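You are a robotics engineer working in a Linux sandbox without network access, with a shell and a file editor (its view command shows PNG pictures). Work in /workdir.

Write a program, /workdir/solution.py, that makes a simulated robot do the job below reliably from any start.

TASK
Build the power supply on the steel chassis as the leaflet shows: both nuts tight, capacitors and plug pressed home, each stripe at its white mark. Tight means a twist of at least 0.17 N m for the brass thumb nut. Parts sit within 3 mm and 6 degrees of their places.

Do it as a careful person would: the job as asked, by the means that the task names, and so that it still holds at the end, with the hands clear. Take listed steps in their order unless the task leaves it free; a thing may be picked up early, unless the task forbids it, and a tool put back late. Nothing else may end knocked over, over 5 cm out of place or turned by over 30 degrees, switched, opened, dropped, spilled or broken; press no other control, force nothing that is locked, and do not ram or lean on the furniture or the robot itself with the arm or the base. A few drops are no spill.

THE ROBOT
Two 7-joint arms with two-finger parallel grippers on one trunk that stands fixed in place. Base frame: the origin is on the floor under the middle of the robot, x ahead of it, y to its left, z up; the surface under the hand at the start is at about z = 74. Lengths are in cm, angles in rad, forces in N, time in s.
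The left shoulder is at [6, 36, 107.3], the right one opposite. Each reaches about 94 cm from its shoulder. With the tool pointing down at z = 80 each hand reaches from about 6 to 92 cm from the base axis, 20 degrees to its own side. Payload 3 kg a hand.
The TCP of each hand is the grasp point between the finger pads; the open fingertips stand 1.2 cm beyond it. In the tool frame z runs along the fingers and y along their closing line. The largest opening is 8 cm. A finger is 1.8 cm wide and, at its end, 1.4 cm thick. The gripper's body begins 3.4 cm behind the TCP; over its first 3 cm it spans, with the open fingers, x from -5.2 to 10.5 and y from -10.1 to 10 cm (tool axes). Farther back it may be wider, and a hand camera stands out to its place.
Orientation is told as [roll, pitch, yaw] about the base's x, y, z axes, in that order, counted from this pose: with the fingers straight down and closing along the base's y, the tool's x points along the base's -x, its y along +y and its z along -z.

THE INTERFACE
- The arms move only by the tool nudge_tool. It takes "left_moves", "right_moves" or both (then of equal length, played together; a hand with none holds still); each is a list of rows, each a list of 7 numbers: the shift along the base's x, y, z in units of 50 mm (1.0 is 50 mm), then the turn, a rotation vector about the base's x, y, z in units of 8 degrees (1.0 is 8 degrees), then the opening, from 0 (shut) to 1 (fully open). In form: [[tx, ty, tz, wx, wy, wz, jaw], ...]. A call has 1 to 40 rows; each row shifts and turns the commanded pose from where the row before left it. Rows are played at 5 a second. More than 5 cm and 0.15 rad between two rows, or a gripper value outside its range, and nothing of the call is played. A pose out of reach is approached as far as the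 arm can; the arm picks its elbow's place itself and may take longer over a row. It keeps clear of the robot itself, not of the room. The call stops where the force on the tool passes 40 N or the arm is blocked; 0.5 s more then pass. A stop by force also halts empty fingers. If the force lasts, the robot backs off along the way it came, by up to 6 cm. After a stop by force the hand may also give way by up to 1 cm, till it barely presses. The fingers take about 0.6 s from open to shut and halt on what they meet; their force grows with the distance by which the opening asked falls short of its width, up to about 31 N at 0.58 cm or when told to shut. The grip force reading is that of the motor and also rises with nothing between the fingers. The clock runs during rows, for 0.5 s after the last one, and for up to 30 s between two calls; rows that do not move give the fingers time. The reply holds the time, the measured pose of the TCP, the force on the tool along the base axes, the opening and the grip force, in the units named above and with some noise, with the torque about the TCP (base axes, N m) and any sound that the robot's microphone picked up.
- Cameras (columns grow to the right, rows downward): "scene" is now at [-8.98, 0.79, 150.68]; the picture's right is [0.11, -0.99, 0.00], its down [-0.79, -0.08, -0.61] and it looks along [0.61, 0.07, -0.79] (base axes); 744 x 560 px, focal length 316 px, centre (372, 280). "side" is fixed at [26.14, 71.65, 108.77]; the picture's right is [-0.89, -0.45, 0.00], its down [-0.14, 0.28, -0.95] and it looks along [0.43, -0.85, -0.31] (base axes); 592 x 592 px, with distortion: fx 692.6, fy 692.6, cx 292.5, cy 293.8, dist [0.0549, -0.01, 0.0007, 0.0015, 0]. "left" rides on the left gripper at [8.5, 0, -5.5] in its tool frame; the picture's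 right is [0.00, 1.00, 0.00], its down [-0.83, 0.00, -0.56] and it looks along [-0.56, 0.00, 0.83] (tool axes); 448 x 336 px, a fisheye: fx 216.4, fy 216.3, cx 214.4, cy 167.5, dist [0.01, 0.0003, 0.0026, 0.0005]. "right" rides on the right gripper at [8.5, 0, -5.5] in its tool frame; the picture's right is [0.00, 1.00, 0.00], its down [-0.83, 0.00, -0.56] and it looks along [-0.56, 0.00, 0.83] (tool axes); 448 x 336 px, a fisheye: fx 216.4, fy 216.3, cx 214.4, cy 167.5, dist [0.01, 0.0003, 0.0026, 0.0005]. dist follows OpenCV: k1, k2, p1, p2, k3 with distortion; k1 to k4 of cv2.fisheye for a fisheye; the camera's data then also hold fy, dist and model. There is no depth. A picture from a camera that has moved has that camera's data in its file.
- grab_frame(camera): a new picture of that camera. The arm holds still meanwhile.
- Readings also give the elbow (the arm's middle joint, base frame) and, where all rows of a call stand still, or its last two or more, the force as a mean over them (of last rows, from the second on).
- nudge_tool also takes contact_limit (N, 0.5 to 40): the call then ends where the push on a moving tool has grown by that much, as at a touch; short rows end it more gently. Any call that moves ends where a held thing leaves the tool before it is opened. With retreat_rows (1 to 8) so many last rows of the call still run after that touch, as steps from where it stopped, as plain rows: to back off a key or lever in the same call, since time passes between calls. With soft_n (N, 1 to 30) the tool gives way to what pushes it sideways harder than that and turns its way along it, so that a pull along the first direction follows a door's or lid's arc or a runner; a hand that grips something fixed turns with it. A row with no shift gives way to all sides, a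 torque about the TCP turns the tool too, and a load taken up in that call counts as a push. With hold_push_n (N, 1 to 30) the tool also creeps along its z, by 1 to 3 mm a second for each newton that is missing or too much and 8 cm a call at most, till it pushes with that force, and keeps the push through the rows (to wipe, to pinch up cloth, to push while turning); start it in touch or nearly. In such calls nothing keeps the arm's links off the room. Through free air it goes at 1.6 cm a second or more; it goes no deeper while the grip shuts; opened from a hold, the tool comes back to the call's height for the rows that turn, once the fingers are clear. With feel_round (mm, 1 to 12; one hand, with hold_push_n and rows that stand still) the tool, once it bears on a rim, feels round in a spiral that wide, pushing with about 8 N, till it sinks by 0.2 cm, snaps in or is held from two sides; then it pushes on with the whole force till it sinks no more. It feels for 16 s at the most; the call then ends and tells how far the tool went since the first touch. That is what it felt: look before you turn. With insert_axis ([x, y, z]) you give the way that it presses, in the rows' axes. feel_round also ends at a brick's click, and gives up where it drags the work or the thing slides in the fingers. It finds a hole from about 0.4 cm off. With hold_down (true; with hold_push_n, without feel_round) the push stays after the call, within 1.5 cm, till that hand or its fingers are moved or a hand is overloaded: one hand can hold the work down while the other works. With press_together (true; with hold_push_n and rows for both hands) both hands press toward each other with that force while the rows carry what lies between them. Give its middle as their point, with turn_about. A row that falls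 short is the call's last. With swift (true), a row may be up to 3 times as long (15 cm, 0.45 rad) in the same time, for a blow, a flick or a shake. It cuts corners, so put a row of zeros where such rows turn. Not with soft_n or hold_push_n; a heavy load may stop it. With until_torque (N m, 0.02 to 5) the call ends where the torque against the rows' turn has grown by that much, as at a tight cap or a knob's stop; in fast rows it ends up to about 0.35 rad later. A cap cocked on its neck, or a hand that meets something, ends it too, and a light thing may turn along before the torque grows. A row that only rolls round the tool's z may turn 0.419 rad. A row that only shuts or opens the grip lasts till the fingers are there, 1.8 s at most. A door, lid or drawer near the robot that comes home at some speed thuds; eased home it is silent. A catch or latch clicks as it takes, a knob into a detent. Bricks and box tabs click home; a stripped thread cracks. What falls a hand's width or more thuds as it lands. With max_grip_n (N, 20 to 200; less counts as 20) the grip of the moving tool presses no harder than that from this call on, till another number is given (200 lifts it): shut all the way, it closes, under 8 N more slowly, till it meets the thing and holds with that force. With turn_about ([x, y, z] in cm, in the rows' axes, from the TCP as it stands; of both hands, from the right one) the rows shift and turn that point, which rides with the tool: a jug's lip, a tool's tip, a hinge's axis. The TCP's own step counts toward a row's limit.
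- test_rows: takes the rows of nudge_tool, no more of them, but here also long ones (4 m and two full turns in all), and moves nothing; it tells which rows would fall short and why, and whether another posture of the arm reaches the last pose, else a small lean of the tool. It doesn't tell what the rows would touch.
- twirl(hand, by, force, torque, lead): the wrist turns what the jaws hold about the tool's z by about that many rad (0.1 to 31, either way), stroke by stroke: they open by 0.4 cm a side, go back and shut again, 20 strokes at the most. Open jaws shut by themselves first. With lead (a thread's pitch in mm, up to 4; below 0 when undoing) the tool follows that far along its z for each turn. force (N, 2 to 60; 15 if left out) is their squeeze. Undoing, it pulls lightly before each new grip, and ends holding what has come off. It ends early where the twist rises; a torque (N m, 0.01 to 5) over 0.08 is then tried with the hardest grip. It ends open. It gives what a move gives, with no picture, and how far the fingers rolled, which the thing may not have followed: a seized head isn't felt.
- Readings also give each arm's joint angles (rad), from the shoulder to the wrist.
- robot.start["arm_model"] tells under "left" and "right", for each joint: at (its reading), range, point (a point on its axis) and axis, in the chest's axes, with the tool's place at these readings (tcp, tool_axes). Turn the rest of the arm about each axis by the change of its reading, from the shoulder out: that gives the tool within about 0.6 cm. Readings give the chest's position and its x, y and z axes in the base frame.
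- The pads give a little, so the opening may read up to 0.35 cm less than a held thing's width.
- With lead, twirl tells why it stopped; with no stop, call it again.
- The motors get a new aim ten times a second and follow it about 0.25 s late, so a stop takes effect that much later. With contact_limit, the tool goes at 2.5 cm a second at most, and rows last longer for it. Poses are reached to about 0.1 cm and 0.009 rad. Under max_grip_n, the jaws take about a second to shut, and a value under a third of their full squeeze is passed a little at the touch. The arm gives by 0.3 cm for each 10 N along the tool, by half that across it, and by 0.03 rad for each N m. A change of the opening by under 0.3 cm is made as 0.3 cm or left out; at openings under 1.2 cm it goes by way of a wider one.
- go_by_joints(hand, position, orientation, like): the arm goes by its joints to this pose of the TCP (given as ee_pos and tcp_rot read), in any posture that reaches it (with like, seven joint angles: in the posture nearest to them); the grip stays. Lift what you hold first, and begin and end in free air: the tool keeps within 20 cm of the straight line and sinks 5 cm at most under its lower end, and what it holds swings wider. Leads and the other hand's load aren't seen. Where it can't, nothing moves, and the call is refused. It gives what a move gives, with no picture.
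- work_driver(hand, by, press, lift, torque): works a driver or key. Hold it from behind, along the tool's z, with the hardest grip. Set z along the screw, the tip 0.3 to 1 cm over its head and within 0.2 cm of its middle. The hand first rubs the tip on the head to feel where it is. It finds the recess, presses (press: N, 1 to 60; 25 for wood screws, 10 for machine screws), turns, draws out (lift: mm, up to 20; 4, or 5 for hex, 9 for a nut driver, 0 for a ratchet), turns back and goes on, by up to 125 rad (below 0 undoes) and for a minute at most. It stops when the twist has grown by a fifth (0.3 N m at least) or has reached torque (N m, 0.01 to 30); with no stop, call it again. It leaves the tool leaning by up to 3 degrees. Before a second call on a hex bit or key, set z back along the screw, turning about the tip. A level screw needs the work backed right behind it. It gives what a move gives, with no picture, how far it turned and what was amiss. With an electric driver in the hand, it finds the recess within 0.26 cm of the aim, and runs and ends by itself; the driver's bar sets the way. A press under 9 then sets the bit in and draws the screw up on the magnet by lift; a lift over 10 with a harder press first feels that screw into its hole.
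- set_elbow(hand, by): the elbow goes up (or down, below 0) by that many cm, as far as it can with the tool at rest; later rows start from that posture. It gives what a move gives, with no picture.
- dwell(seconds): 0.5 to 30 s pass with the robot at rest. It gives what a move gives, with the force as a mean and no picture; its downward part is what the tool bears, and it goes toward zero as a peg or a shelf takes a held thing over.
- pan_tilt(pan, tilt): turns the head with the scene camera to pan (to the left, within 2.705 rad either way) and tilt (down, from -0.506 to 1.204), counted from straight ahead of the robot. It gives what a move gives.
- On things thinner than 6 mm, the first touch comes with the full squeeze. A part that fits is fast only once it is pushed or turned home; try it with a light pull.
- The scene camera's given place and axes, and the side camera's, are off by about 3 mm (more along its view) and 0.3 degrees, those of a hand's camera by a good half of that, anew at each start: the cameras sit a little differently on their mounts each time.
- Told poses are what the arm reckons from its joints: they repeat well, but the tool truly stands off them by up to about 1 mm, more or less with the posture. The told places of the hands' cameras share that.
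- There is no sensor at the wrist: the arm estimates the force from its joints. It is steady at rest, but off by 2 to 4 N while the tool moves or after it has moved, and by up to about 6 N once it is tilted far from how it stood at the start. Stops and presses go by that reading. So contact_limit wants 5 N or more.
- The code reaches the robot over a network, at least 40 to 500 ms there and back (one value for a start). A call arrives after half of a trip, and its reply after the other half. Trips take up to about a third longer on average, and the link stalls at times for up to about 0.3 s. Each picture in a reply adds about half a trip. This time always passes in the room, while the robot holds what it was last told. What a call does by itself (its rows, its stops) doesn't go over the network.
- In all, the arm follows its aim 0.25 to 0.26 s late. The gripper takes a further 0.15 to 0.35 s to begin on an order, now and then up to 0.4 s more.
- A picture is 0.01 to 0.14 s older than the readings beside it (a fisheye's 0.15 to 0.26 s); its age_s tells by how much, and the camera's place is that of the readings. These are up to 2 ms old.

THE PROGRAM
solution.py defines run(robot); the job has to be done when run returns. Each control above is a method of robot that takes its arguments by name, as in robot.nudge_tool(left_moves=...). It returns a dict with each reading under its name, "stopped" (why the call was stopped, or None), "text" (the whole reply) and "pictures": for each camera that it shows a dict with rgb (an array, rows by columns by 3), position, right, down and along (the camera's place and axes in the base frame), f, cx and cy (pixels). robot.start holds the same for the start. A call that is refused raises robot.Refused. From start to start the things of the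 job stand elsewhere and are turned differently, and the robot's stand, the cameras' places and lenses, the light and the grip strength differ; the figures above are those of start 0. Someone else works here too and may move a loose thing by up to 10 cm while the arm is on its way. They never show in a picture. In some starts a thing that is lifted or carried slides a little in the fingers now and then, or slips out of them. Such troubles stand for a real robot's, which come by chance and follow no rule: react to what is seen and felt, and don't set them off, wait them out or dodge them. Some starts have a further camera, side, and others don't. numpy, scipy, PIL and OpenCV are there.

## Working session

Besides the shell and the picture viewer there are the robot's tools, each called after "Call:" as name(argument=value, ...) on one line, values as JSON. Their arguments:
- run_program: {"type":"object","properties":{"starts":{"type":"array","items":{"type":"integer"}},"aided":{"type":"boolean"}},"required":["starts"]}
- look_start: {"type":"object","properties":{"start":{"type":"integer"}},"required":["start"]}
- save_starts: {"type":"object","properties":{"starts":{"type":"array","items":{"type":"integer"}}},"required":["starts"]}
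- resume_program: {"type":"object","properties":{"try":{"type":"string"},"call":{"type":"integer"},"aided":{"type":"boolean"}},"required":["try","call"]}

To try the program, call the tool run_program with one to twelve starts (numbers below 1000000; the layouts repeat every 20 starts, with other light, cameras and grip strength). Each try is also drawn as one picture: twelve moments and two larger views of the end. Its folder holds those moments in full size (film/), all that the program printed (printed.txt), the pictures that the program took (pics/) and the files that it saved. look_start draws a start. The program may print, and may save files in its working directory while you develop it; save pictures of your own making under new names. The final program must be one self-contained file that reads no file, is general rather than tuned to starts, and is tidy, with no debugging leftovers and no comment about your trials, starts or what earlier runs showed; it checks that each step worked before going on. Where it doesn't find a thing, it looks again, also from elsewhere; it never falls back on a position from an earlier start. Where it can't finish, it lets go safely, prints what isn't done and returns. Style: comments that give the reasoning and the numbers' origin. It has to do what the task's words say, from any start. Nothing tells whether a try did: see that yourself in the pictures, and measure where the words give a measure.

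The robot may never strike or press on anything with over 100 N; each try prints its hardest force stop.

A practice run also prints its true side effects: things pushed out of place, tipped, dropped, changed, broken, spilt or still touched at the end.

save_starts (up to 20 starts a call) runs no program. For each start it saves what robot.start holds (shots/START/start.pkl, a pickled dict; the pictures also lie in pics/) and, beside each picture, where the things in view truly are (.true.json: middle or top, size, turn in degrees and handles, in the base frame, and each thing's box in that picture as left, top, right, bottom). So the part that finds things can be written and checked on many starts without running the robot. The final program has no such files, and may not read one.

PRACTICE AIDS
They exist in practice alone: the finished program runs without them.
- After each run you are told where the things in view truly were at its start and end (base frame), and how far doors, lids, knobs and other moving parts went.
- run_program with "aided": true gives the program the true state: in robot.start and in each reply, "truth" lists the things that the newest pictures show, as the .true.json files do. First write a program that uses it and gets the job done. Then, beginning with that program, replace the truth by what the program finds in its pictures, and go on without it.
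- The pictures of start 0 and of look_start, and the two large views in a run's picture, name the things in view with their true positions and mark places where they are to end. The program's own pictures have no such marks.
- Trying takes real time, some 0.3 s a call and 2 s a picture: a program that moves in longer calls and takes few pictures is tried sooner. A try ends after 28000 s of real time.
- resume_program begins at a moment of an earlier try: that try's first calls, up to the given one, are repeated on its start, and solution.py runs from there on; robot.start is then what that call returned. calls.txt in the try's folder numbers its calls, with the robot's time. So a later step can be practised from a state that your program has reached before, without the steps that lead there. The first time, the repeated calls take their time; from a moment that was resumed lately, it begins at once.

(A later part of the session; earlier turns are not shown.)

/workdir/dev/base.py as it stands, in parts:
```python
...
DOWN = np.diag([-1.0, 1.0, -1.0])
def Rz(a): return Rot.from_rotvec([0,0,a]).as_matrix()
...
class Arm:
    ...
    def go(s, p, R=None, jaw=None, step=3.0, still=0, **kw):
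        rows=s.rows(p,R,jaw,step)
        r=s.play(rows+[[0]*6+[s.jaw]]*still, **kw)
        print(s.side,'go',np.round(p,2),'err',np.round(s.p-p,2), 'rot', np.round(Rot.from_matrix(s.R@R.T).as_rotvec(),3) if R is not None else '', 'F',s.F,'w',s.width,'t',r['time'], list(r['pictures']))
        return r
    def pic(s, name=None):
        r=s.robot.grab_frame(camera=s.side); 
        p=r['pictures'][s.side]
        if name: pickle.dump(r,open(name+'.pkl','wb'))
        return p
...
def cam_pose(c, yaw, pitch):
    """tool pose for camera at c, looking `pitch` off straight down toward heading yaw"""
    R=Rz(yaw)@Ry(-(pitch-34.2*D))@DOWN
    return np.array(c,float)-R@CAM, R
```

Call:
run_program(starts=[2], aided=true)

```text
start 2: the program ran to its end; ended at 23 s after 24 calls; force stops 0; side effects: none; picture: runs/002_start2/film.png
truly, at the start (base frame, cm): steel chassis middle [52.3, 5.0, 77.1], turned -90.0 degrees; rubber disc middle [41.3, 30.8, 76.3], turned 74.0 degrees; rubber disc middle [48.0, 28.9, 76.3], turned 74.0 degrees; steel disc middle [54.8, 27.0, 76.3], turned 74.0 degrees; ring transformer middle [37.7, 12.0, 75.5], turned 76.0 degrees; finned heat sink middle [41.8, -22.8, 75.0], turned 13.0 degrees; square rectifier middle [41.4, -2.8, 74.9], turned -133.0 degrees; brass thumb nut middle [40.4, -13.3, 75.2], turned -164.0 degrees; brass thumb nut middle [30.5, -15.8, 75.2], turned 19.0 degrees; blue capacitor middle [62.0, -22.3, 75.5], turned -30.0 degrees; blue capacitor middle [52.1, -24.7, 75.5], turned 122.0 degrees; orange terminal plug middle [39.6, -8.4, 74.7], turned -179.0 degrees; leaflet middle [76.0, 5.9, 87.3], turned -92.0 degrees; peg board middle [48.0, 28.9, 75.3], turned -106.0 degrees; capacitor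 block middle [54.3, -15.5, 74.7], turned -90.0 degrees; blue banana plug middle [55.7, -35.6, 74.6], turned 90.0 degrees
truly, at the end (base frame, cm): steel chassis middle [52.3, 5.0, 77.1], turned -90.0 degrees; rubber disc middle [41.3, 30.8, 76.3], turned 74.0 degrees; rubber disc middle [48.0, 28.9, 76.3], turned 74.0 degrees; steel disc middle [54.8, 27.0, 76.3], turned 74.0 degrees; ring transformer middle [37.7, 12.0, 75.5], turned 76.0 degrees; finned heat sink middle [41.8, -22.8, 75.0], turned 13.0 degrees; square rectifier middle [41.4, -2.8, 74.9], turned -133.0 degrees; brass thumb nut middle [40.4, -13.3, 75.2], turned -164.0 degrees; brass thumb nut middle [30.5, -15.8, 75.2], turned 19.0 degrees; blue capacitor middle [62.0, -22.3, 75.5], turned -30.0 degrees; blue capacitor middle [52.1, -24.7, 75.5], turned 122.0 degrees; orange terminal plug middle [39.6, -8.4, 74.7], turned -179.0 degrees; leaflet middle [76.1, 5.8, 87.3], turned -92.0 degrees; capacitor block middle [54.3, -15.5, 74.7], turned -90.0 degrees; brown mailer right inner wall middle [47.6, 47.1, 74.1], turned to 0.0 degrees (shut 90.0, open 0.0); brown mailer right wall top middle [47.6, 51.0, 74.1], turned to 0.0 degrees (shut 90.0, open 0.0)
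truly, parts that move: brown mailer right inner wall turns from 90 (shut) to 0 (open) degrees: 0 at the start, 0 to 0 on the way, 0 at the end; brown mailer right wall top turns from 90 (shut) to 0 (open) degrees: 0 at the start, 0 to 0 on the way, 0 at the end; brown mailer right front ear turns from 90 (shut) to 0 (open) degrees: -0 at the start, -0 to -0 on the way, -0 at the end; brown mailer right outer wall turns from 90 (shut) to 0 (open) degrees: -0 at the start, -0 to -0 on the way, -0 at the end
irstlineno__', '__format__', '__ge__', '__getattr__', '__getattribute__', '__getstate__', '__gt__', '__hash__', '__init__', '__init_subclass__', '__le__', '__lt__', '__module__', '__ne__', '__new__', '__reduce__', '__reduce_ex__', '__repr__', '__setattr__', '__sizeof__', '__static_attributes__', '__str__', '__subclasshook__', '__weakref__', '_answer', '_n', 'start']
left go [ 40  48 105] err [-0.12 -0.03  0.02] rot  F [-0.3 -0.2 -1.4] w 8.0 t 3.0 []
time: 3.0
left_ee_pos: [39.88, 47.97, 105.02]
left_tcp_rot: [-0.002, -0.002, 0.0]
left_wrist_force: [-0.3, -0.2, -1.4]
left_moment: [0.12, 0.04, -0.24]
left_width: 8.0
left_grasp_force: 0.0
left_joint angles: [-0.133, -0.579, -0.201, 2.677, -0.124, 1.037, -0.237]
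left_elbow: [-4.69, 36.19, 138.21]
right_ee_pos: [53.42, -21.43, 107.93]
right_tcp_rot: [0.0, 0.002, 0.0]
right_wrist_force: [-0.1, 1.2, -1.0]
right_moment: [-0.17, 0.03, 0.0]
right_width: 8.0
right_grasp_force: 0.1
right_joint angles: [0.195, -0.159, 0.099, 2.229, 0.019, 1.072, 0.284]
right_elbow: [8.9, -34.58, 139.8]
left joints allow a turn about the tool's z of: [4.189, -3.316]
chest position: [0.03, -0.01, 107.3]
chest axes: [[1.0, 0.0001, -0.0001], [-0.0001, 1.0, 0.0], [0.0001, 0.0, 1.0]]
head pan, tilt: [0.143, 0.979]
right go [66.05  6.   95.75] err [-0.03  0.01 -0.04] rot [0.002 0.    0.001] F [ 1.7  4.1 -0.9] w 8.0 t 6.0 []
right go [75.05 14.   95.75] err [ 0.08 -0.03  0.03] rot [0.002 0.    0.001] F [-0.8  3.2 -0.8] w 8.0 t 7.8 []
right go [75.05  6.   95.75] err [-0.03 -0.02  0.02] rot [ 0.003 -0.002 -0.001] F [2.3 4.1 0.2] w 8.0 t 9.3 []
right go [75.05 -2.   95.75] err [-0.07  0.01 -0.04] rot [-0.006  0.002  0.001] F [ 0.3  3.2 -0.6] w 8.0 t 10.9 []
right go [73.05 -6.   90.75] err [ 0.07 -0.04  0.04] rot [ 0.    -0.002  0.   ] F [ 0.1  2.8 -0.2] w 8.0 t 12.3 []
right go [73.05  0.   90.75] err [-0.04  0.02 -0.04] rot [0. 0. 0.] F [1.6 0.2 0.8] w 8.0 t 13.8 []
right go [73.05  7.   90.75] err [0.03 0.05 0.04] rot [0. 0. 0.] F [-1.2  3.5  0.8] w 8.0 t 15.2 []
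right go [73.05 14.   90.75] err [-0.09 -0.02 -0.04] rot [0. 0. 0.] F [1.3 0.9 1.6] w 8.0 t 16.6 []
right go [70.05 18.   84.75] err [0.06 0.03 0.  ] rot [0. 0. 0.] F [ 2.7  3.2 -0.8] w 8.0 t 18.1 []
right go [70.05  6.   84.75] err [ 0.03 -0.11  0.03] rot [0.002 0.    0.001] F [0.9 2.4 0.5] w 8.0 t 19.9 []
right go [70.05 -6.   84.75] err [0.06 0.13 0.01] rot [-0.002  0.    -0.001] F [ 0.8  4.2 -0.1] w 8.0 t 22.3 []
dict_keys(['stopped', 'text', 'taken', 'truth', 'pictures']) taken
```

```bash
cd /workdir; ls runs/002_start2 runs/002_start2/pics; head -c 1500 runs/002_start2/calls.txt; cat > dev/mont.py <<'E'
import sys,cv2,numpy as np,glob,argparse,os
a=argparse.ArgumentParser(); a.add_argument('f',nargs='+'); a.add_argument('-c',type=int,default=3); a.add_argument('-s',type=float,default=1); a.add_argument('-r',action='store_true'); a.add_argument('-o',default='/workdir/tmp/m.png'); a.add_argument('-b',default='')
a=a.parse_args()
ims=[]
for f in a.f:
    im=cv2.imread(f)
    if a.b:
        x0,y0,x1,y1=map(int,a.b.split(',')); im=im[y0:y1,x0:x1]
    if a.r: im=im[::-1,::-1]
    im=cv2.resize(im,None,fx=a.s,fy=a.s,interpolation=cv2.INTER_CUBIC if a.s>=1 else cv2.INTER_AREA)
    cv2.putText(im,os.path.basename(f)[:-4],(3,14),0,0.45,(0,255,255),1)
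    ims.append(im)
h=max(i.shape[0] for i in ims); w=max(i.shape[1] for i in ims)
n=-(-len(ims)//a.c)
M=np.zeros((n*h,a.c*w,3),np.uint8)
for k,i in enumerate(ims): M[k//a.c*h:k//a.c*h+i.shape[0],k%a.c*w:k%a.c*w+i.shape[1]]=i
cv2.imwrite(a.o,M)
E
python3 dev/mont.py -r -c 3 -s 1.4 $(ls runs/002_start2/pics/*right.png | tail -11 | head -9)
```

```text
runs/002_start2:
calls.txt
film
film.png
leaf0.pkl
leaf1.pkl
leaf10.pkl
leaf2.pkl
leaf3.pkl
leaf4.pkl
leaf5.pkl
leaf6.pkl
leaf7.pkl
leaf8.pkl
leaf9.pkl
pics
printed.txt
solution.py

runs/002_start2/pics:
000_left.json
000_left.png
000_right.json
000_right.png
000_scene.json
000_scene.png
000_side.json
000_side.png
004_right.json
004_right.png
006_right.json
006_right.png
008_right.json
008_right.png
010_right.json
010_right.png
013_right.json
013_right.png
015_right.json
015_right.png
017_right.json
017_right.png
019_right.json
019_right.png
022_right.json
022_right.png
024_right.json
024_right.png
026_right.json
026_right.png
027_scene.json
027_scene.png
1 3.0 s nudge_tool
2 6.0 s nudge_tool
3 6.0 s grab_frame
4 7.8 s nudge_tool
5 7.9 s grab_frame
6 9.3 s nudge_tool
7 9.3 s grab_frame
8 10.9 s nudge_tool
9 10.9 s grab_frame
10 12.3 s nudge_tool
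11 12.3 s grab_frame
12 13.8 s nudge_tool
13 13.8 s grab_frame
14 15.2 s nudge_tool
15 15.2 s grab_frame
16 16.6 s nudge_tool
17 16.7 s grab_frame
18 18.1 s nudge_tool
19 18.1 s grab_frame
20 19.9 s nudge_tool
21 20.0 s grab_frame
22 22.3 s nudge_tool
23 22.4 s grab_frame
24 22.5 s grab_frame
```

View /workdir/tmp/m.png

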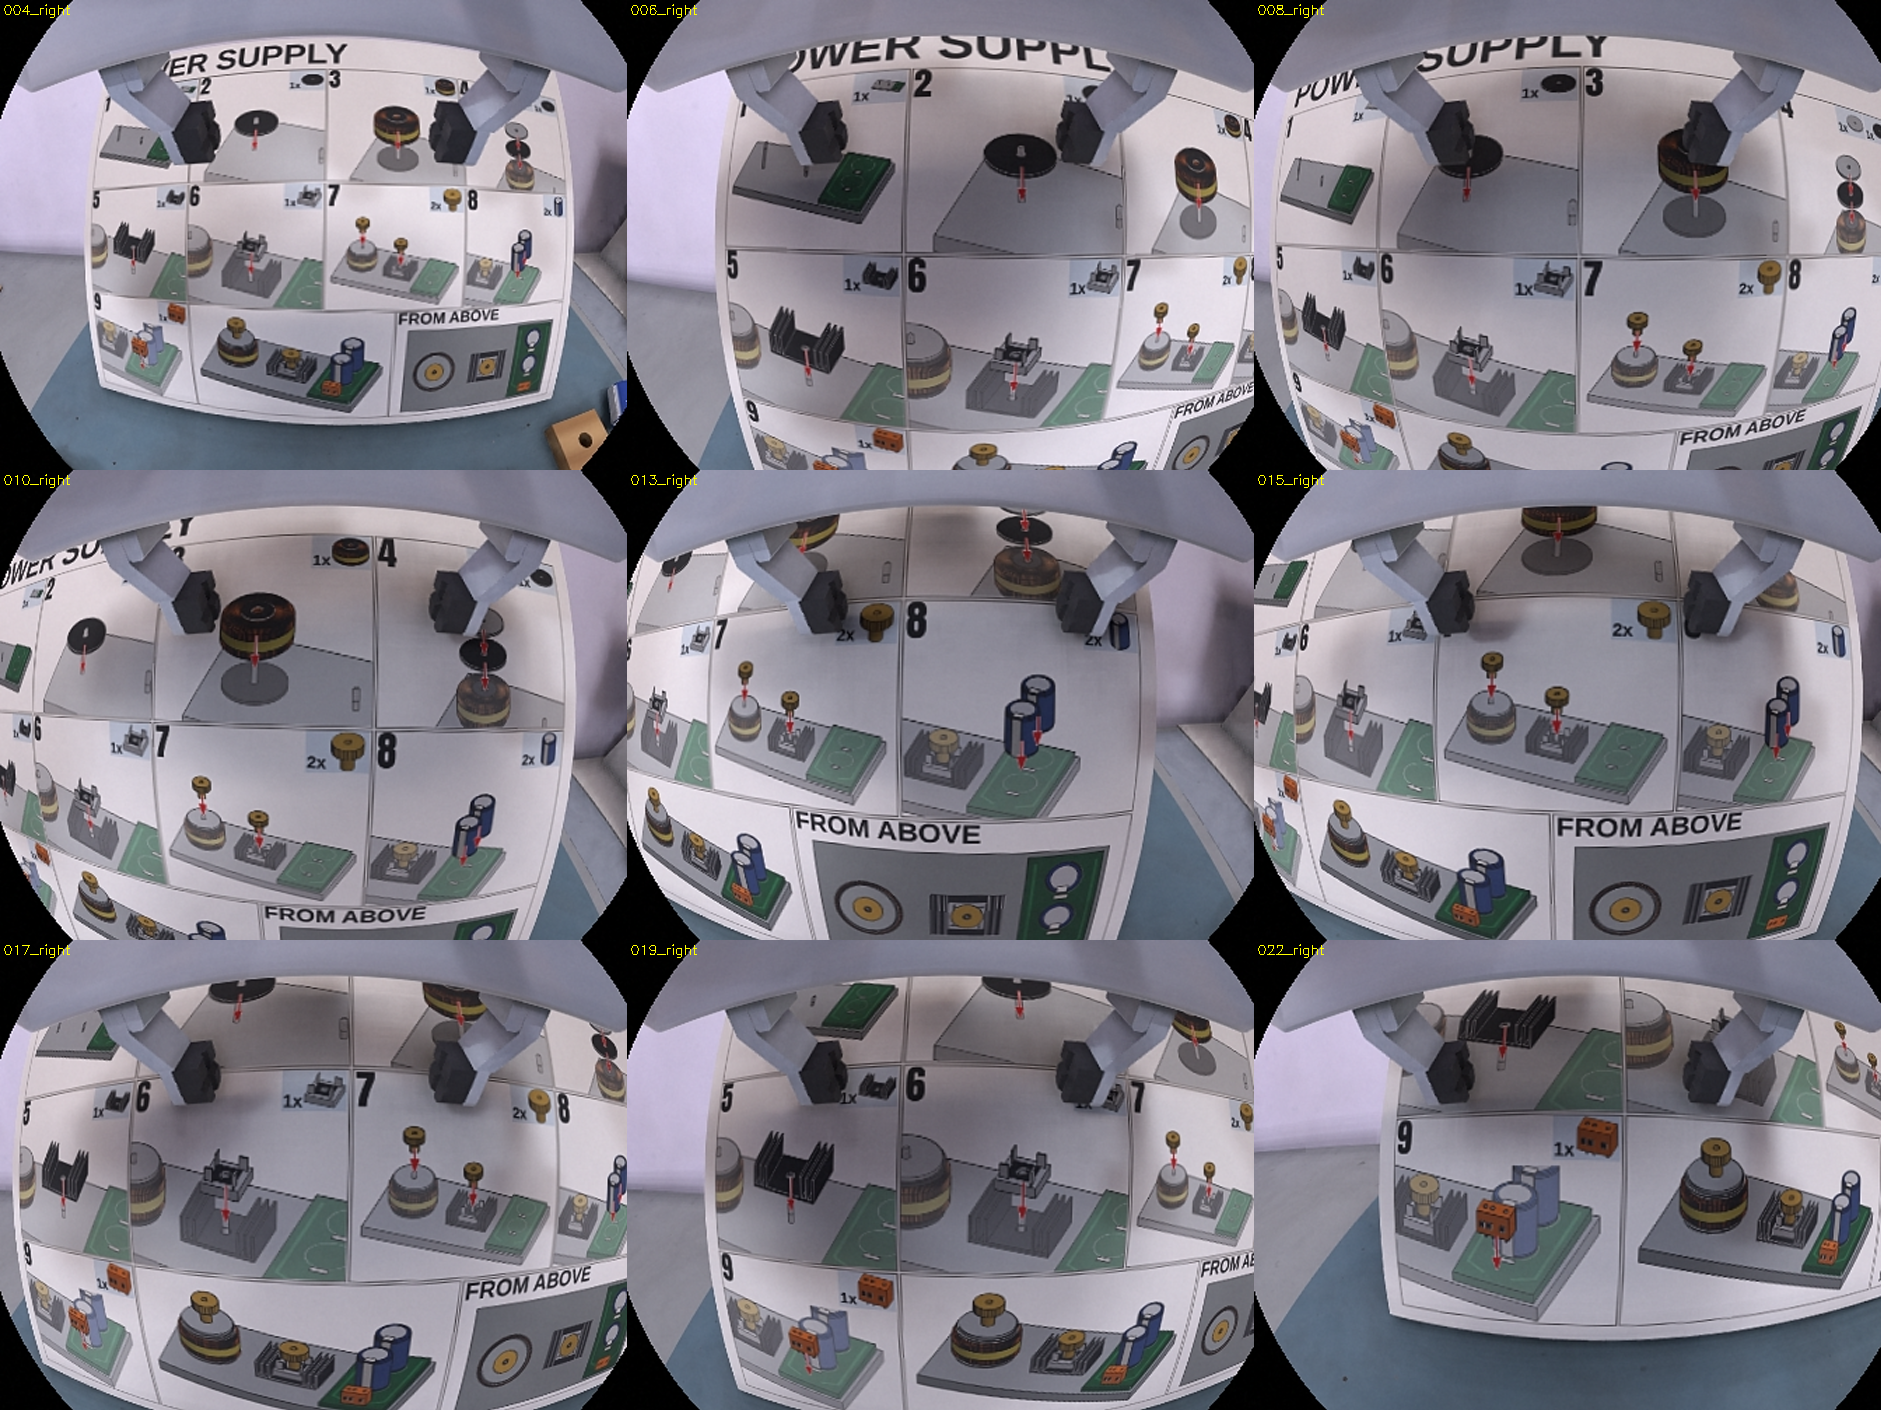

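```bash
cd /workdir; python3 dev/mont.py -r -c 2 -s 2.6 -b 60,30,400,260 runs/002_start2/pics/0{22,24,26,17}_right.png
```

```text
(no output)
```

View /workdir/tmp/m.png

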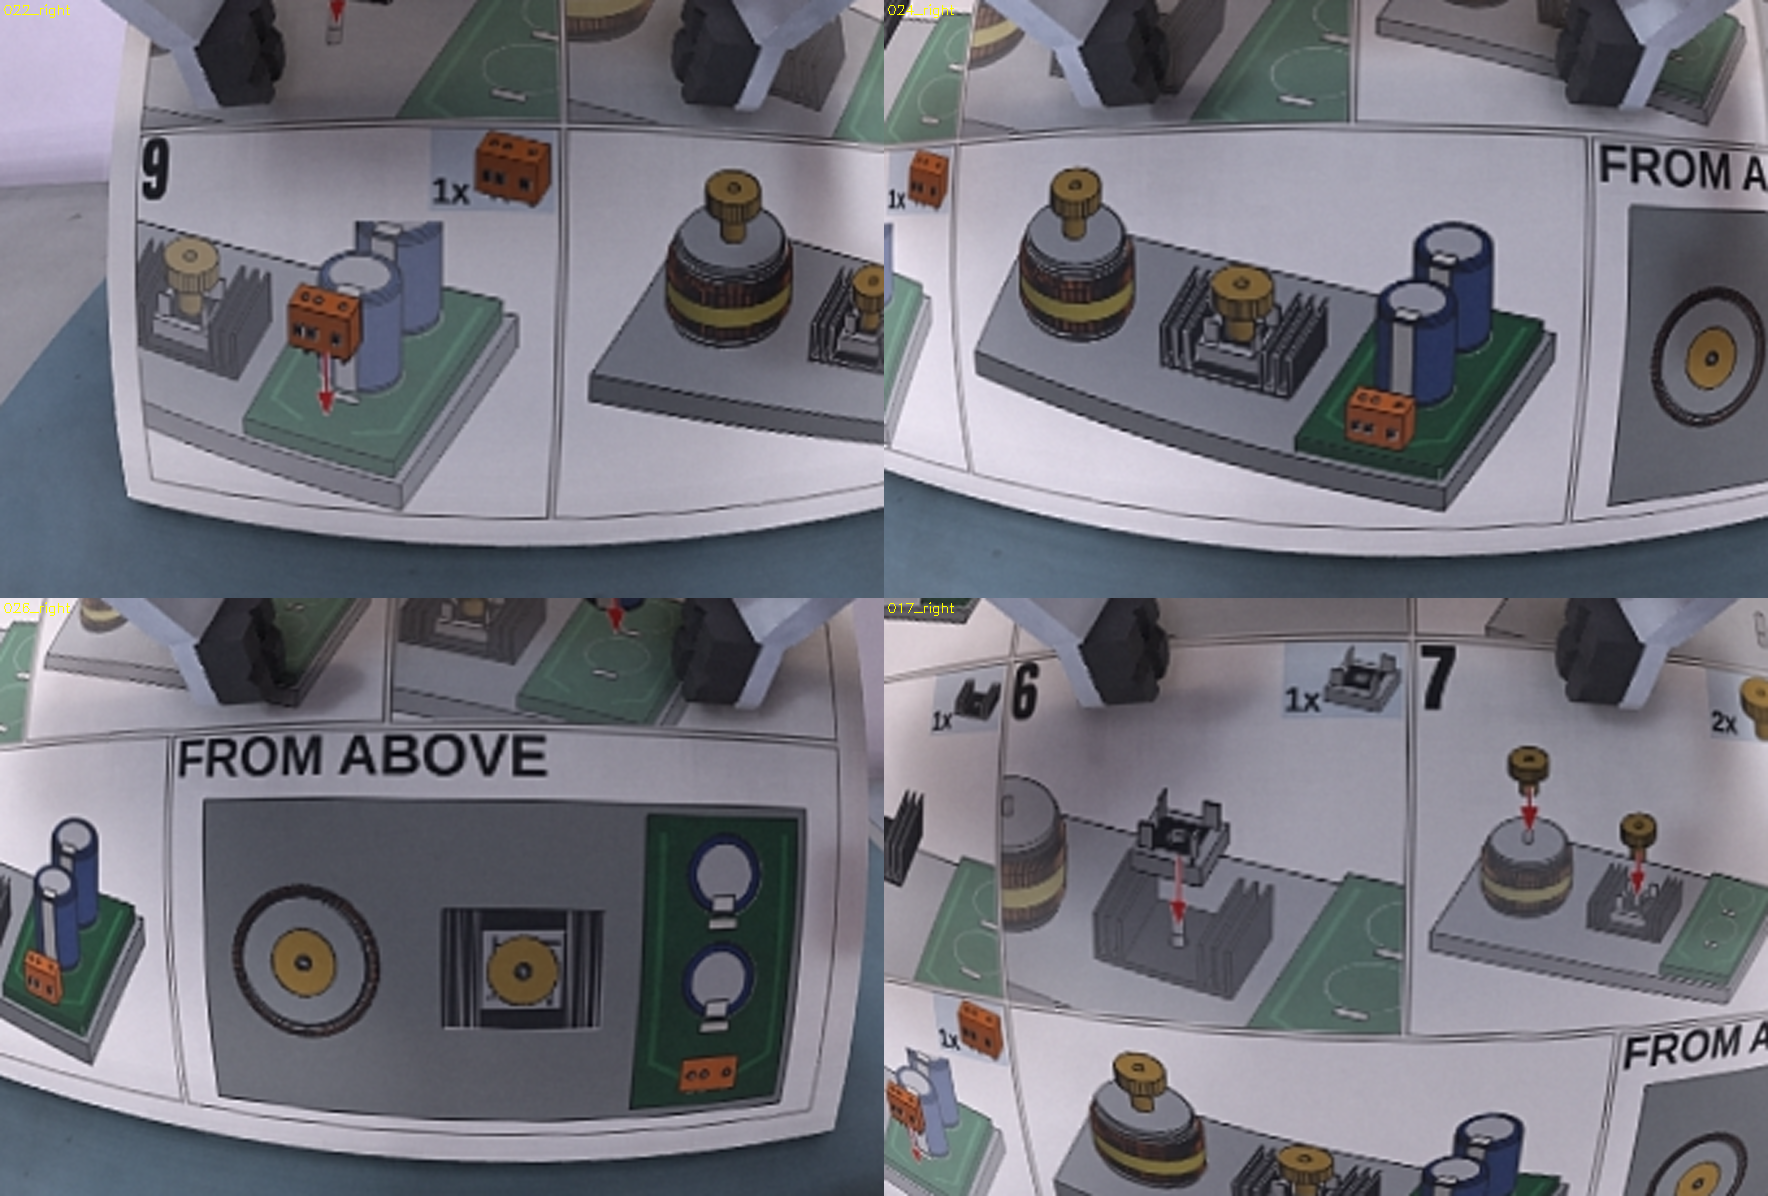

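View /workdir/runs/002_start2/film.png

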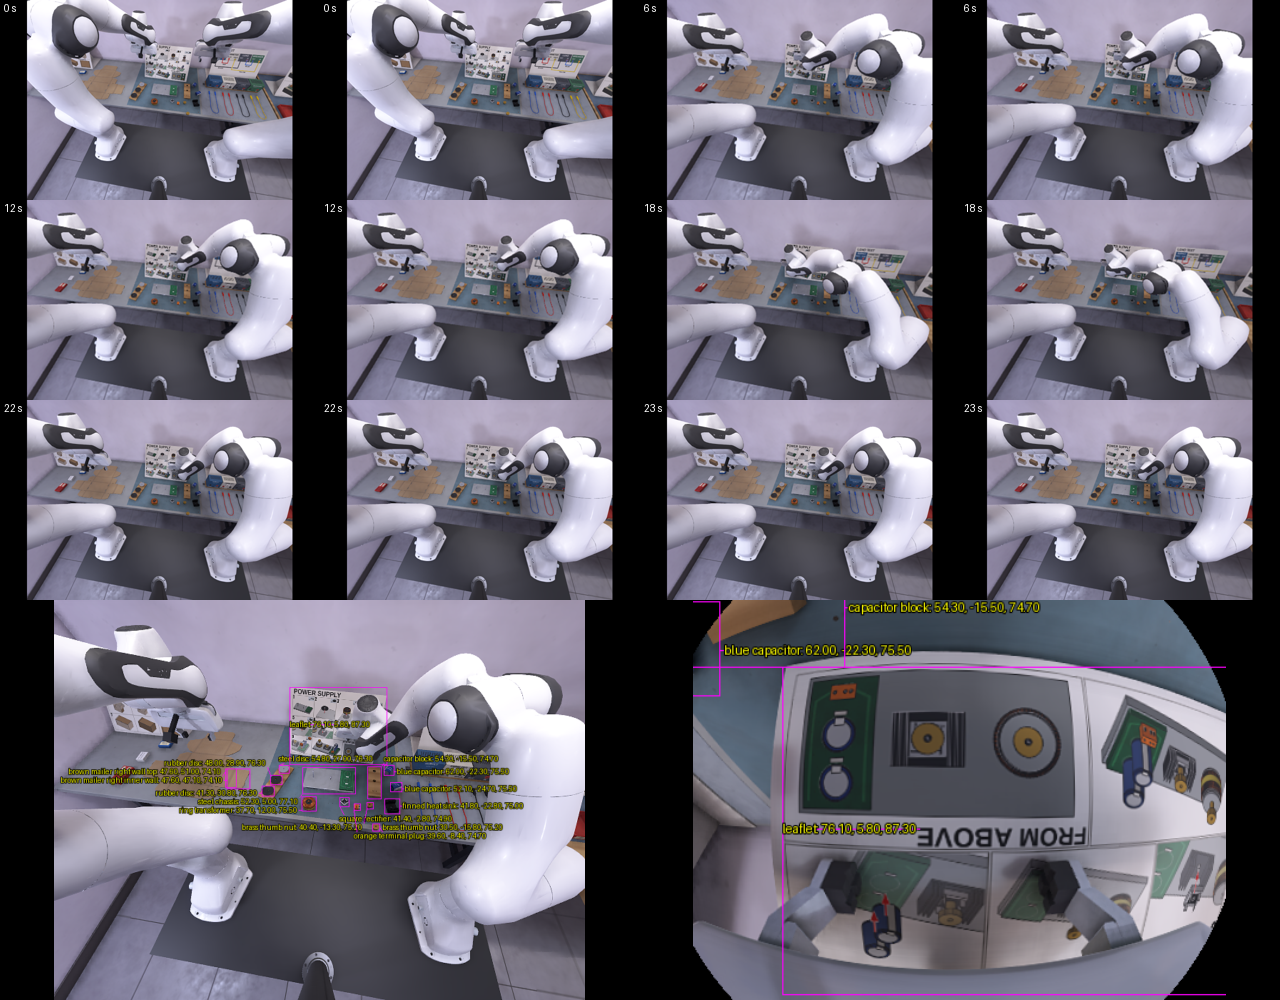

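```bash
cd /workdir; cat > dev/e2.py <<'E'
def run(robot):
    L,Rr=Arm(robot,'left'),Arm(robot,'right')
    T=robot.start['truth']
    for t in T: print(t)
    def look(A,name,c,views):
        for i,(yaw,pitch,d) in enumerate(views):
            dirv=Rz(yaw*D)@np.array([np.sin(pitch*D),0,-np.cos(pitch*D)])
            p,R=cam_pose(np.array(c)-d*dirv,yaw*D,max(pitch,34.2)*D)
            if i==0: A.go([A.p[0],A.p[1],max(A.p[2],86)]); A.go([p[0],p[1],max(p[2],86)],R)
            A.go(p,R,still=2); A.pic(f'{name}_{i}')
    k=0
    for t in T:
        n=t['name'].split()[-1]; c=np.array(t['centre'])
        if n in('disc','transformer'):
            look(L,f'{n}{k}',c,[(0,0,13),(0,45,16)]); k+=1
    L.go([40,45,100],DOWN)
    for t in T:
        n=t['name'].split()[-1]; c=np.array(t['centre'])
        if 'banana' in t['name']: continue
        if n in('sink','rectifier','nut','capacitor','plug'):
            look(Rr,f'{n}{k}',c,[(0,0,11),(0,35,13),(70,35,13),(-70,35,13)]); k+=1
        if n=='chassis':
            ex=Rz(t['yaw']*D)@[1,0,0]; c[2]=75.5
            look(Rr,f'board',c+ex*8.5,[(0,0,12),(0,35,15)])
            look(Rr,f'studs',c-ex*3,[(0,0,16),(0,45,18)])
        if n=='block':
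            look(Rr,f'block',c,[(0,0,14),(0,35,17)])
            look(Rr,f'blockp',c-[5.6,0,0],[(0,0,11)])
E
cat dev/base.py dev/e2.py > solution.py
```

```text
(no output)
```

Call:
run_program(starts=[2], aided=true)

```text
start 2: the program ran to its end; ended at 152 s after 117 calls; force stops 1, the hardest at 40 N; side effects: none; picture: runs/003_start2/film.png
truly, at the start (base frame, cm): steel chassis middle [52.3, 5.0, 77.1], turned -90.0 degrees; rubber disc middle [41.3, 30.8, 76.3], turned 74.0 degrees; rubber disc middle [48.0, 28.9, 76.3], turned 74.0 degrees; steel disc middle [54.8, 27.0, 76.3], turned 74.0 degrees; ring transformer middle [37.7, 12.0, 75.5], turned 76.0 degrees; finned heat sink middle [41.8, -22.8, 75.0], turned 13.0 degrees; square rectifier middle [41.4, -2.8, 74.9], turned -133.0 degrees; brass thumb nut middle [40.4, -13.3, 75.2], turned -164.0 degrees; brass thumb nut middle [30.5, -15.8, 75.2], turned 19.0 degrees; blue capacitor middle [62.0, -22.3, 75.5], turned -30.0 degrees; blue capacitor middle [52.1, -24.7, 75.5], turned 122.0 degrees; orange terminal plug middle [39.6, -8.4, 74.7], turned -179.0 degrees; leaflet middle [76.0, 5.9, 87.3], turned -92.0 degrees; peg board middle [48.0, 28.9, 75.3], turned -106.0 degrees; capacitor block middle [54.3, -15.5, 74.7], turned -90.0 degrees; blue banana plug middle [55.7, -35.6, 74.6], turned 90.0 degrees
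truly, at the end (base frame, cm): steel chassis middle [52.3, 5.0, 77.1], turned -90.0 degrees; rubber disc middle [41.3, 30.8, 76.3], turned 74.0 degrees; rubber disc middle [48.0, 28.9, 76.3], turned 74.0 degrees; steel disc middle [54.8, 27.0, 76.3], turned 74.0 degrees; ring transformer middle [37.7, 12.0, 75.5], turned 76.0 degrees; finned heat sink middle [41.8, -22.8, 75.0], turned 13.0 degrees; square rectifier middle [41.4, -2.8, 74.9], turned -133.0 degrees; brass thumb nut middle [40.4, -13.3, 75.2], turned -164.0 degrees; brass thumb nut middle [30.5, -15.8, 75.2], turned 19.0 degrees; blue capacitor middle [62.0, -22.3, 75.5], turned -30.0 degrees; blue capacitor middle [52.1, -24.7, 75.5], turned 122.0 degrees; orange terminal plug middle [39.6, -8.4, 74.7], turned -179.0 degrees; capacitor block middle [54.3, -15.5, 74.7], turned -90.0 degrees; blue banana plug middle [55.7, -35.6, 74.6], turned 90.0 degrees; blue banana plug middle [55.7, -40.8, 74.6], turned 90.0 degrees; brown mailer right inner wall middle [47.6, 47.1, 74.1], turned to 0.0 degrees (shut 90.0, open 0.0)
truly, parts that move: brown mailer right inner wall turns from 90 (shut) to 0 (open) degrees: 0 at the start, 0 to 0 on the way, 0 at the end; brown mailer right wall top turns from 90 (shut) to 0 (open) degrees: 0 at the start, 0 to 0 on the way, 0 at the end; brown mailer right outer wall turns from 90 (shut) to 0 (open) degrees: -0 at the start, -0 to -0 on the way, -0 at the end; brown mailer right back ear turns from 90 (shut) to 0 (open) degrees: 0 at the start, 0 to 0 on the way, 0 at the end; brown mailer right front ear turns from 90 (shut) to 0 (open) degrees: -0 at the start, -0 to -0 on the way, -0 at the end
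4 0.    0.007] F [-0.1  3.1 -1.4] w 8.0 t 103.3 []
right go [ 63.12 -22.3   80.77] err [-0.03  0.04  0.  ] rot [-0.003 -0.    -0.   ] F [-0.9  4.3  1.2] w 8.0 t 105.0 []
right go [ 62.38 -21.25  80.77] err [ 0.12 -0.07  0.01] rot [-0.002 -0.002  0.002] F [1.5 3.  0.9] w 8.0 t 108.0 []
right go [ 62.38 -23.35  80.77] err [-0.11  0.01  0.03] rot [ 0.001 -0.004 -0.007] F [0.4 2.7 0.5] w 8.0 t 112.9 []
right go [ 62.27 -23.34  86.  ] err [-0.04 -0.04  0.01] rot  F [0.  3.6 1.6] w 8.0 t 114.1 []
right go [ 60.6 -24.7  86. ] err [ 0.05  0.03 -0.03] rot [-0.002 -0.002  0.002] F [-0.3  4.6  0.7] w 8.0 t 116.6 []
right go [ 60.6 -24.7  81. ] err [ 0.04 -0.04 -0.01] rot [-0.002  0.    -0.003] F [ 0.3  2.5 -0.1] w 8.0 t 118.0 []
right go [ 53.22 -24.7   80.77] err [0.03 0.03 0.11] rot [ 0.     0.003 -0.002] F [0.9 4.6 0.6] w 8.0 t 119.6 []
right go [ 52.48 -23.65  80.77] err [-0.03  0.01 -0.02] rot [ 0.002 -0.001  0.002] F [-0.9  1.9 -0.9] w 8.0 t 122.7 []
right go [ 52.48 -25.75  80.77] err [-0.06 -0.02 -0.04] rot [ 0.005 -0.     0.002] F [-0.3  3.4 -0.6] w 8.0 t 127.5 []
right go [ 52.42 -25.77  86.  ] err [-0.09  0.04 -0.05] rot  F [0.6 4.  0.6] w 8.0 t 128.6 []
right go [48.1 -8.4 86. ] err [ 0.1  -0.02 -0.09] rot [-0.002 -0.003 -0.002] F [ 0.5  3.9 -0.3] w 8.0 t 131.1 []
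right go [48.1 -8.4 80.2] err [ 0.   -0.02  0.08] rot [-0.    -0.004 -0.005] F [0.6 3.4 0. ] w 8.0 t 132.5 []
right go [40.72 -8.4  79.97] err [ 0.03 -0.06  0.  ] rot [0.001 0.002 0.002] F [-1.1  4.1 -0.6] w 8.0 t 134.1 []
right go [39.98 -7.35 79.97] err [-0.03  0.06  0.03] rot [-0.003 -0.002  0.   ] F [0.4 3.2 1.3] w 8.0 t 137.2 []
right go [39.98 -9.45 79.97] err [0.02 0.04 0.04] rot [ 0.005 -0.003  0.002] F [-0.2  5.1  1.4] w 8.0 t 142.0 []
right go [40.   -9.41 86.  ] err [-0.08 -0.04  0.04] rot  F [-0.2  4.3 -0.7] w 8.0 t 143.1 []
right go [ 62.8 -15.5  86. ] err [ 0.05  0.   -0.1 ] rot [-0.002  0.002  0.003] F [0.5 4.1 0.8] w 8.0 t 145.7 []
right go [ 62.8 -15.5  83.2] err [ 0.   -0.02  0.03] rot [-0.    -0.002 -0.002] F [1.2 4.  0. ] w 8.0 t 146.8 []
right go [ 53.13 -15.5   83.24] err [-0.01  0.    0.05] rot [ 0.003 -0.002 -0.002] F [0.8 1.4 1.6] w 8.0 t 148.7 []
right go [ 53.12 -15.5   86.  ] err [-0.02  0.02 -0.09] rot  F [-0.3  4.6  1.3] w 8.0 t 149.5 []
right go [ 57.2 -15.5  86. ] err [ 0.03 -0.01  0.09] rot [ 0.     0.002 -0.002] F [-2.8  4.1 -0.2] w 8.0 t 150.5 []
right go [ 57.2 -15.5  80.2] err [-0.02 -0.05 -0.09] rot [-0.    -0.003 -0.002] F [-0.4  3.4  0.2] w 8.0 t 151.8 []
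```

```bash
cd /workdir; grep -B2 -A2 STOP runs/003_start2/printed.txt; cat > dev/pk2png.py <<'E'
import sys,pickle,glob,cv2,os
d=sys.argv[1]; os.makedirs(d+'/v',exist_ok=True)
for f in glob.glob(d+'/*.pkl'):
    r=pickle.load(open(f,'rb'))
    if not isinstance(r,dict) or 'pictures' not in r: continue
    for p in r['pictures'].values(): cv2.imwrite(d+'/v/'+os.path.basename(f)[:-4]+'.png',p['rgb'][...,::-1])
E
python3 dev/pk2png.py runs/003_start2; cd runs/003_start2/v; ls; python3 /workdir/dev/mont.py -r -c 3 -s 1.4 board_* studs_* block_0.png blockp_0.png disc0_1.png disc2_0.png transformer3_0.png
```

```text
right go [ 30.96 -16.74  86.  ] err [ 0.01 -0.06  0.08] rot  F [ 2.4  3.7 -0.9] w 8.0 t 98.7 []
right go [ 70.5 -22.3  86. ] err [-0.09  0.08 -0.09] rot [-0.004  0.002  0.002] F [0.4 2.7 0.3] w 8.0 t 102.1 []
STOP stopped in row 4 (right hand): the force on the tool passed its limit at 40 N (the readings are from after the stop); the commanded pose is now the measured one
right go [ 70.5 -22.3  81. ] err [0.04 0.18 0.58] rot [0.004 0.    0.007] F [-0.1  3.1 -1.4] w 8.0 t 103.3 []
right go [ 63.12 -22.3   80.77] err [-0.03  0.04  0.  ] rot [-0.003 -0.    -0.   ] F [-0.9  4.3  1.2] w 8.0 t 105.0 []
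block_0.png
block_1.png
blockp_0.png
board_0.png
board_1.png
capacitor8_0.png
capacitor8_1.png
capacitor8_2.png
capacitor8_3.png
capacitor9_0.png
capacitor9_1.png
capacitor9_2.png
capacitor9_3.png
disc0_0.png
disc0_1.png
disc1_0.png
disc1_1.png
disc2_0.png
disc2_1.png
nut6_0.png
nut6_1.png
nut6_2.png
nut6_3.png
nut7_0.png
nut7_1.png
nut7_2.png
nut7_3.png
plug10_0.png
plug10_1.png
plug10_2.png
plug10_3.png
rectifier5_0.png
rectifier5_1.png
rectifier5_2.png
rectifier5_3.png
sink4_0.png
sink4_1.png
sink4_2.png
sink4_3.png
studs_0.png
studs_1.png
transformer3_0.png
transformer3_1.png
```

View /workdir/tmp/m.png

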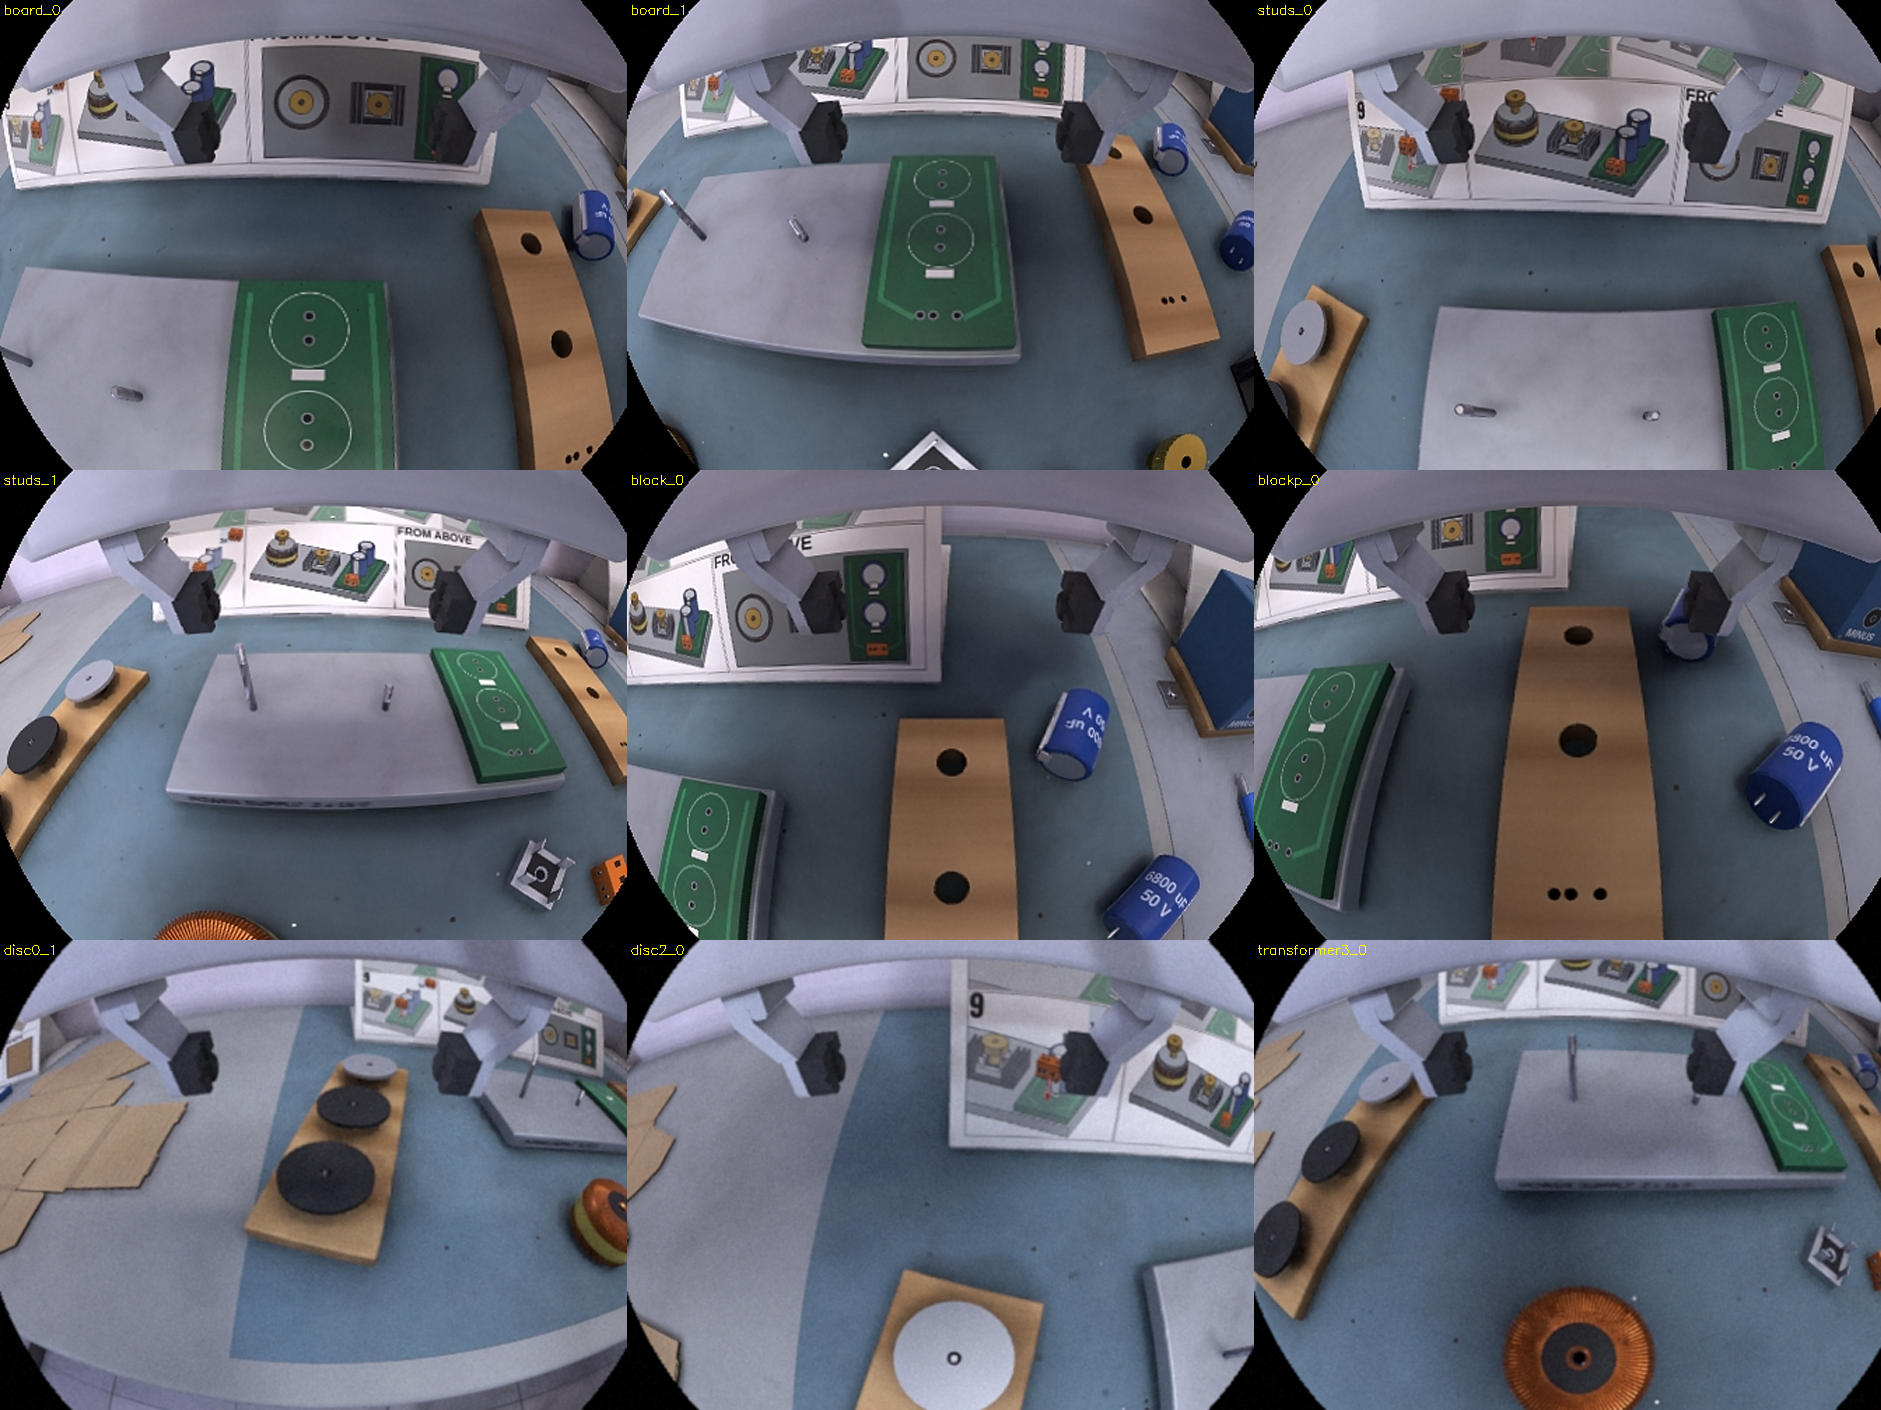

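```bash
cd /workdir/runs/003_start2/v; python3 /workdir/dev/mont.py -r -c 5 -s 2.6 -b 140,105,290,235 sink4_[123].png rectifier5_[123].png nut6_[12].png plug10_[123].png capacitor8_[123].png capacitor9_[123].png nut7_1.png transformer3_1.png disc2_1.png
```

```text
(no output)
```

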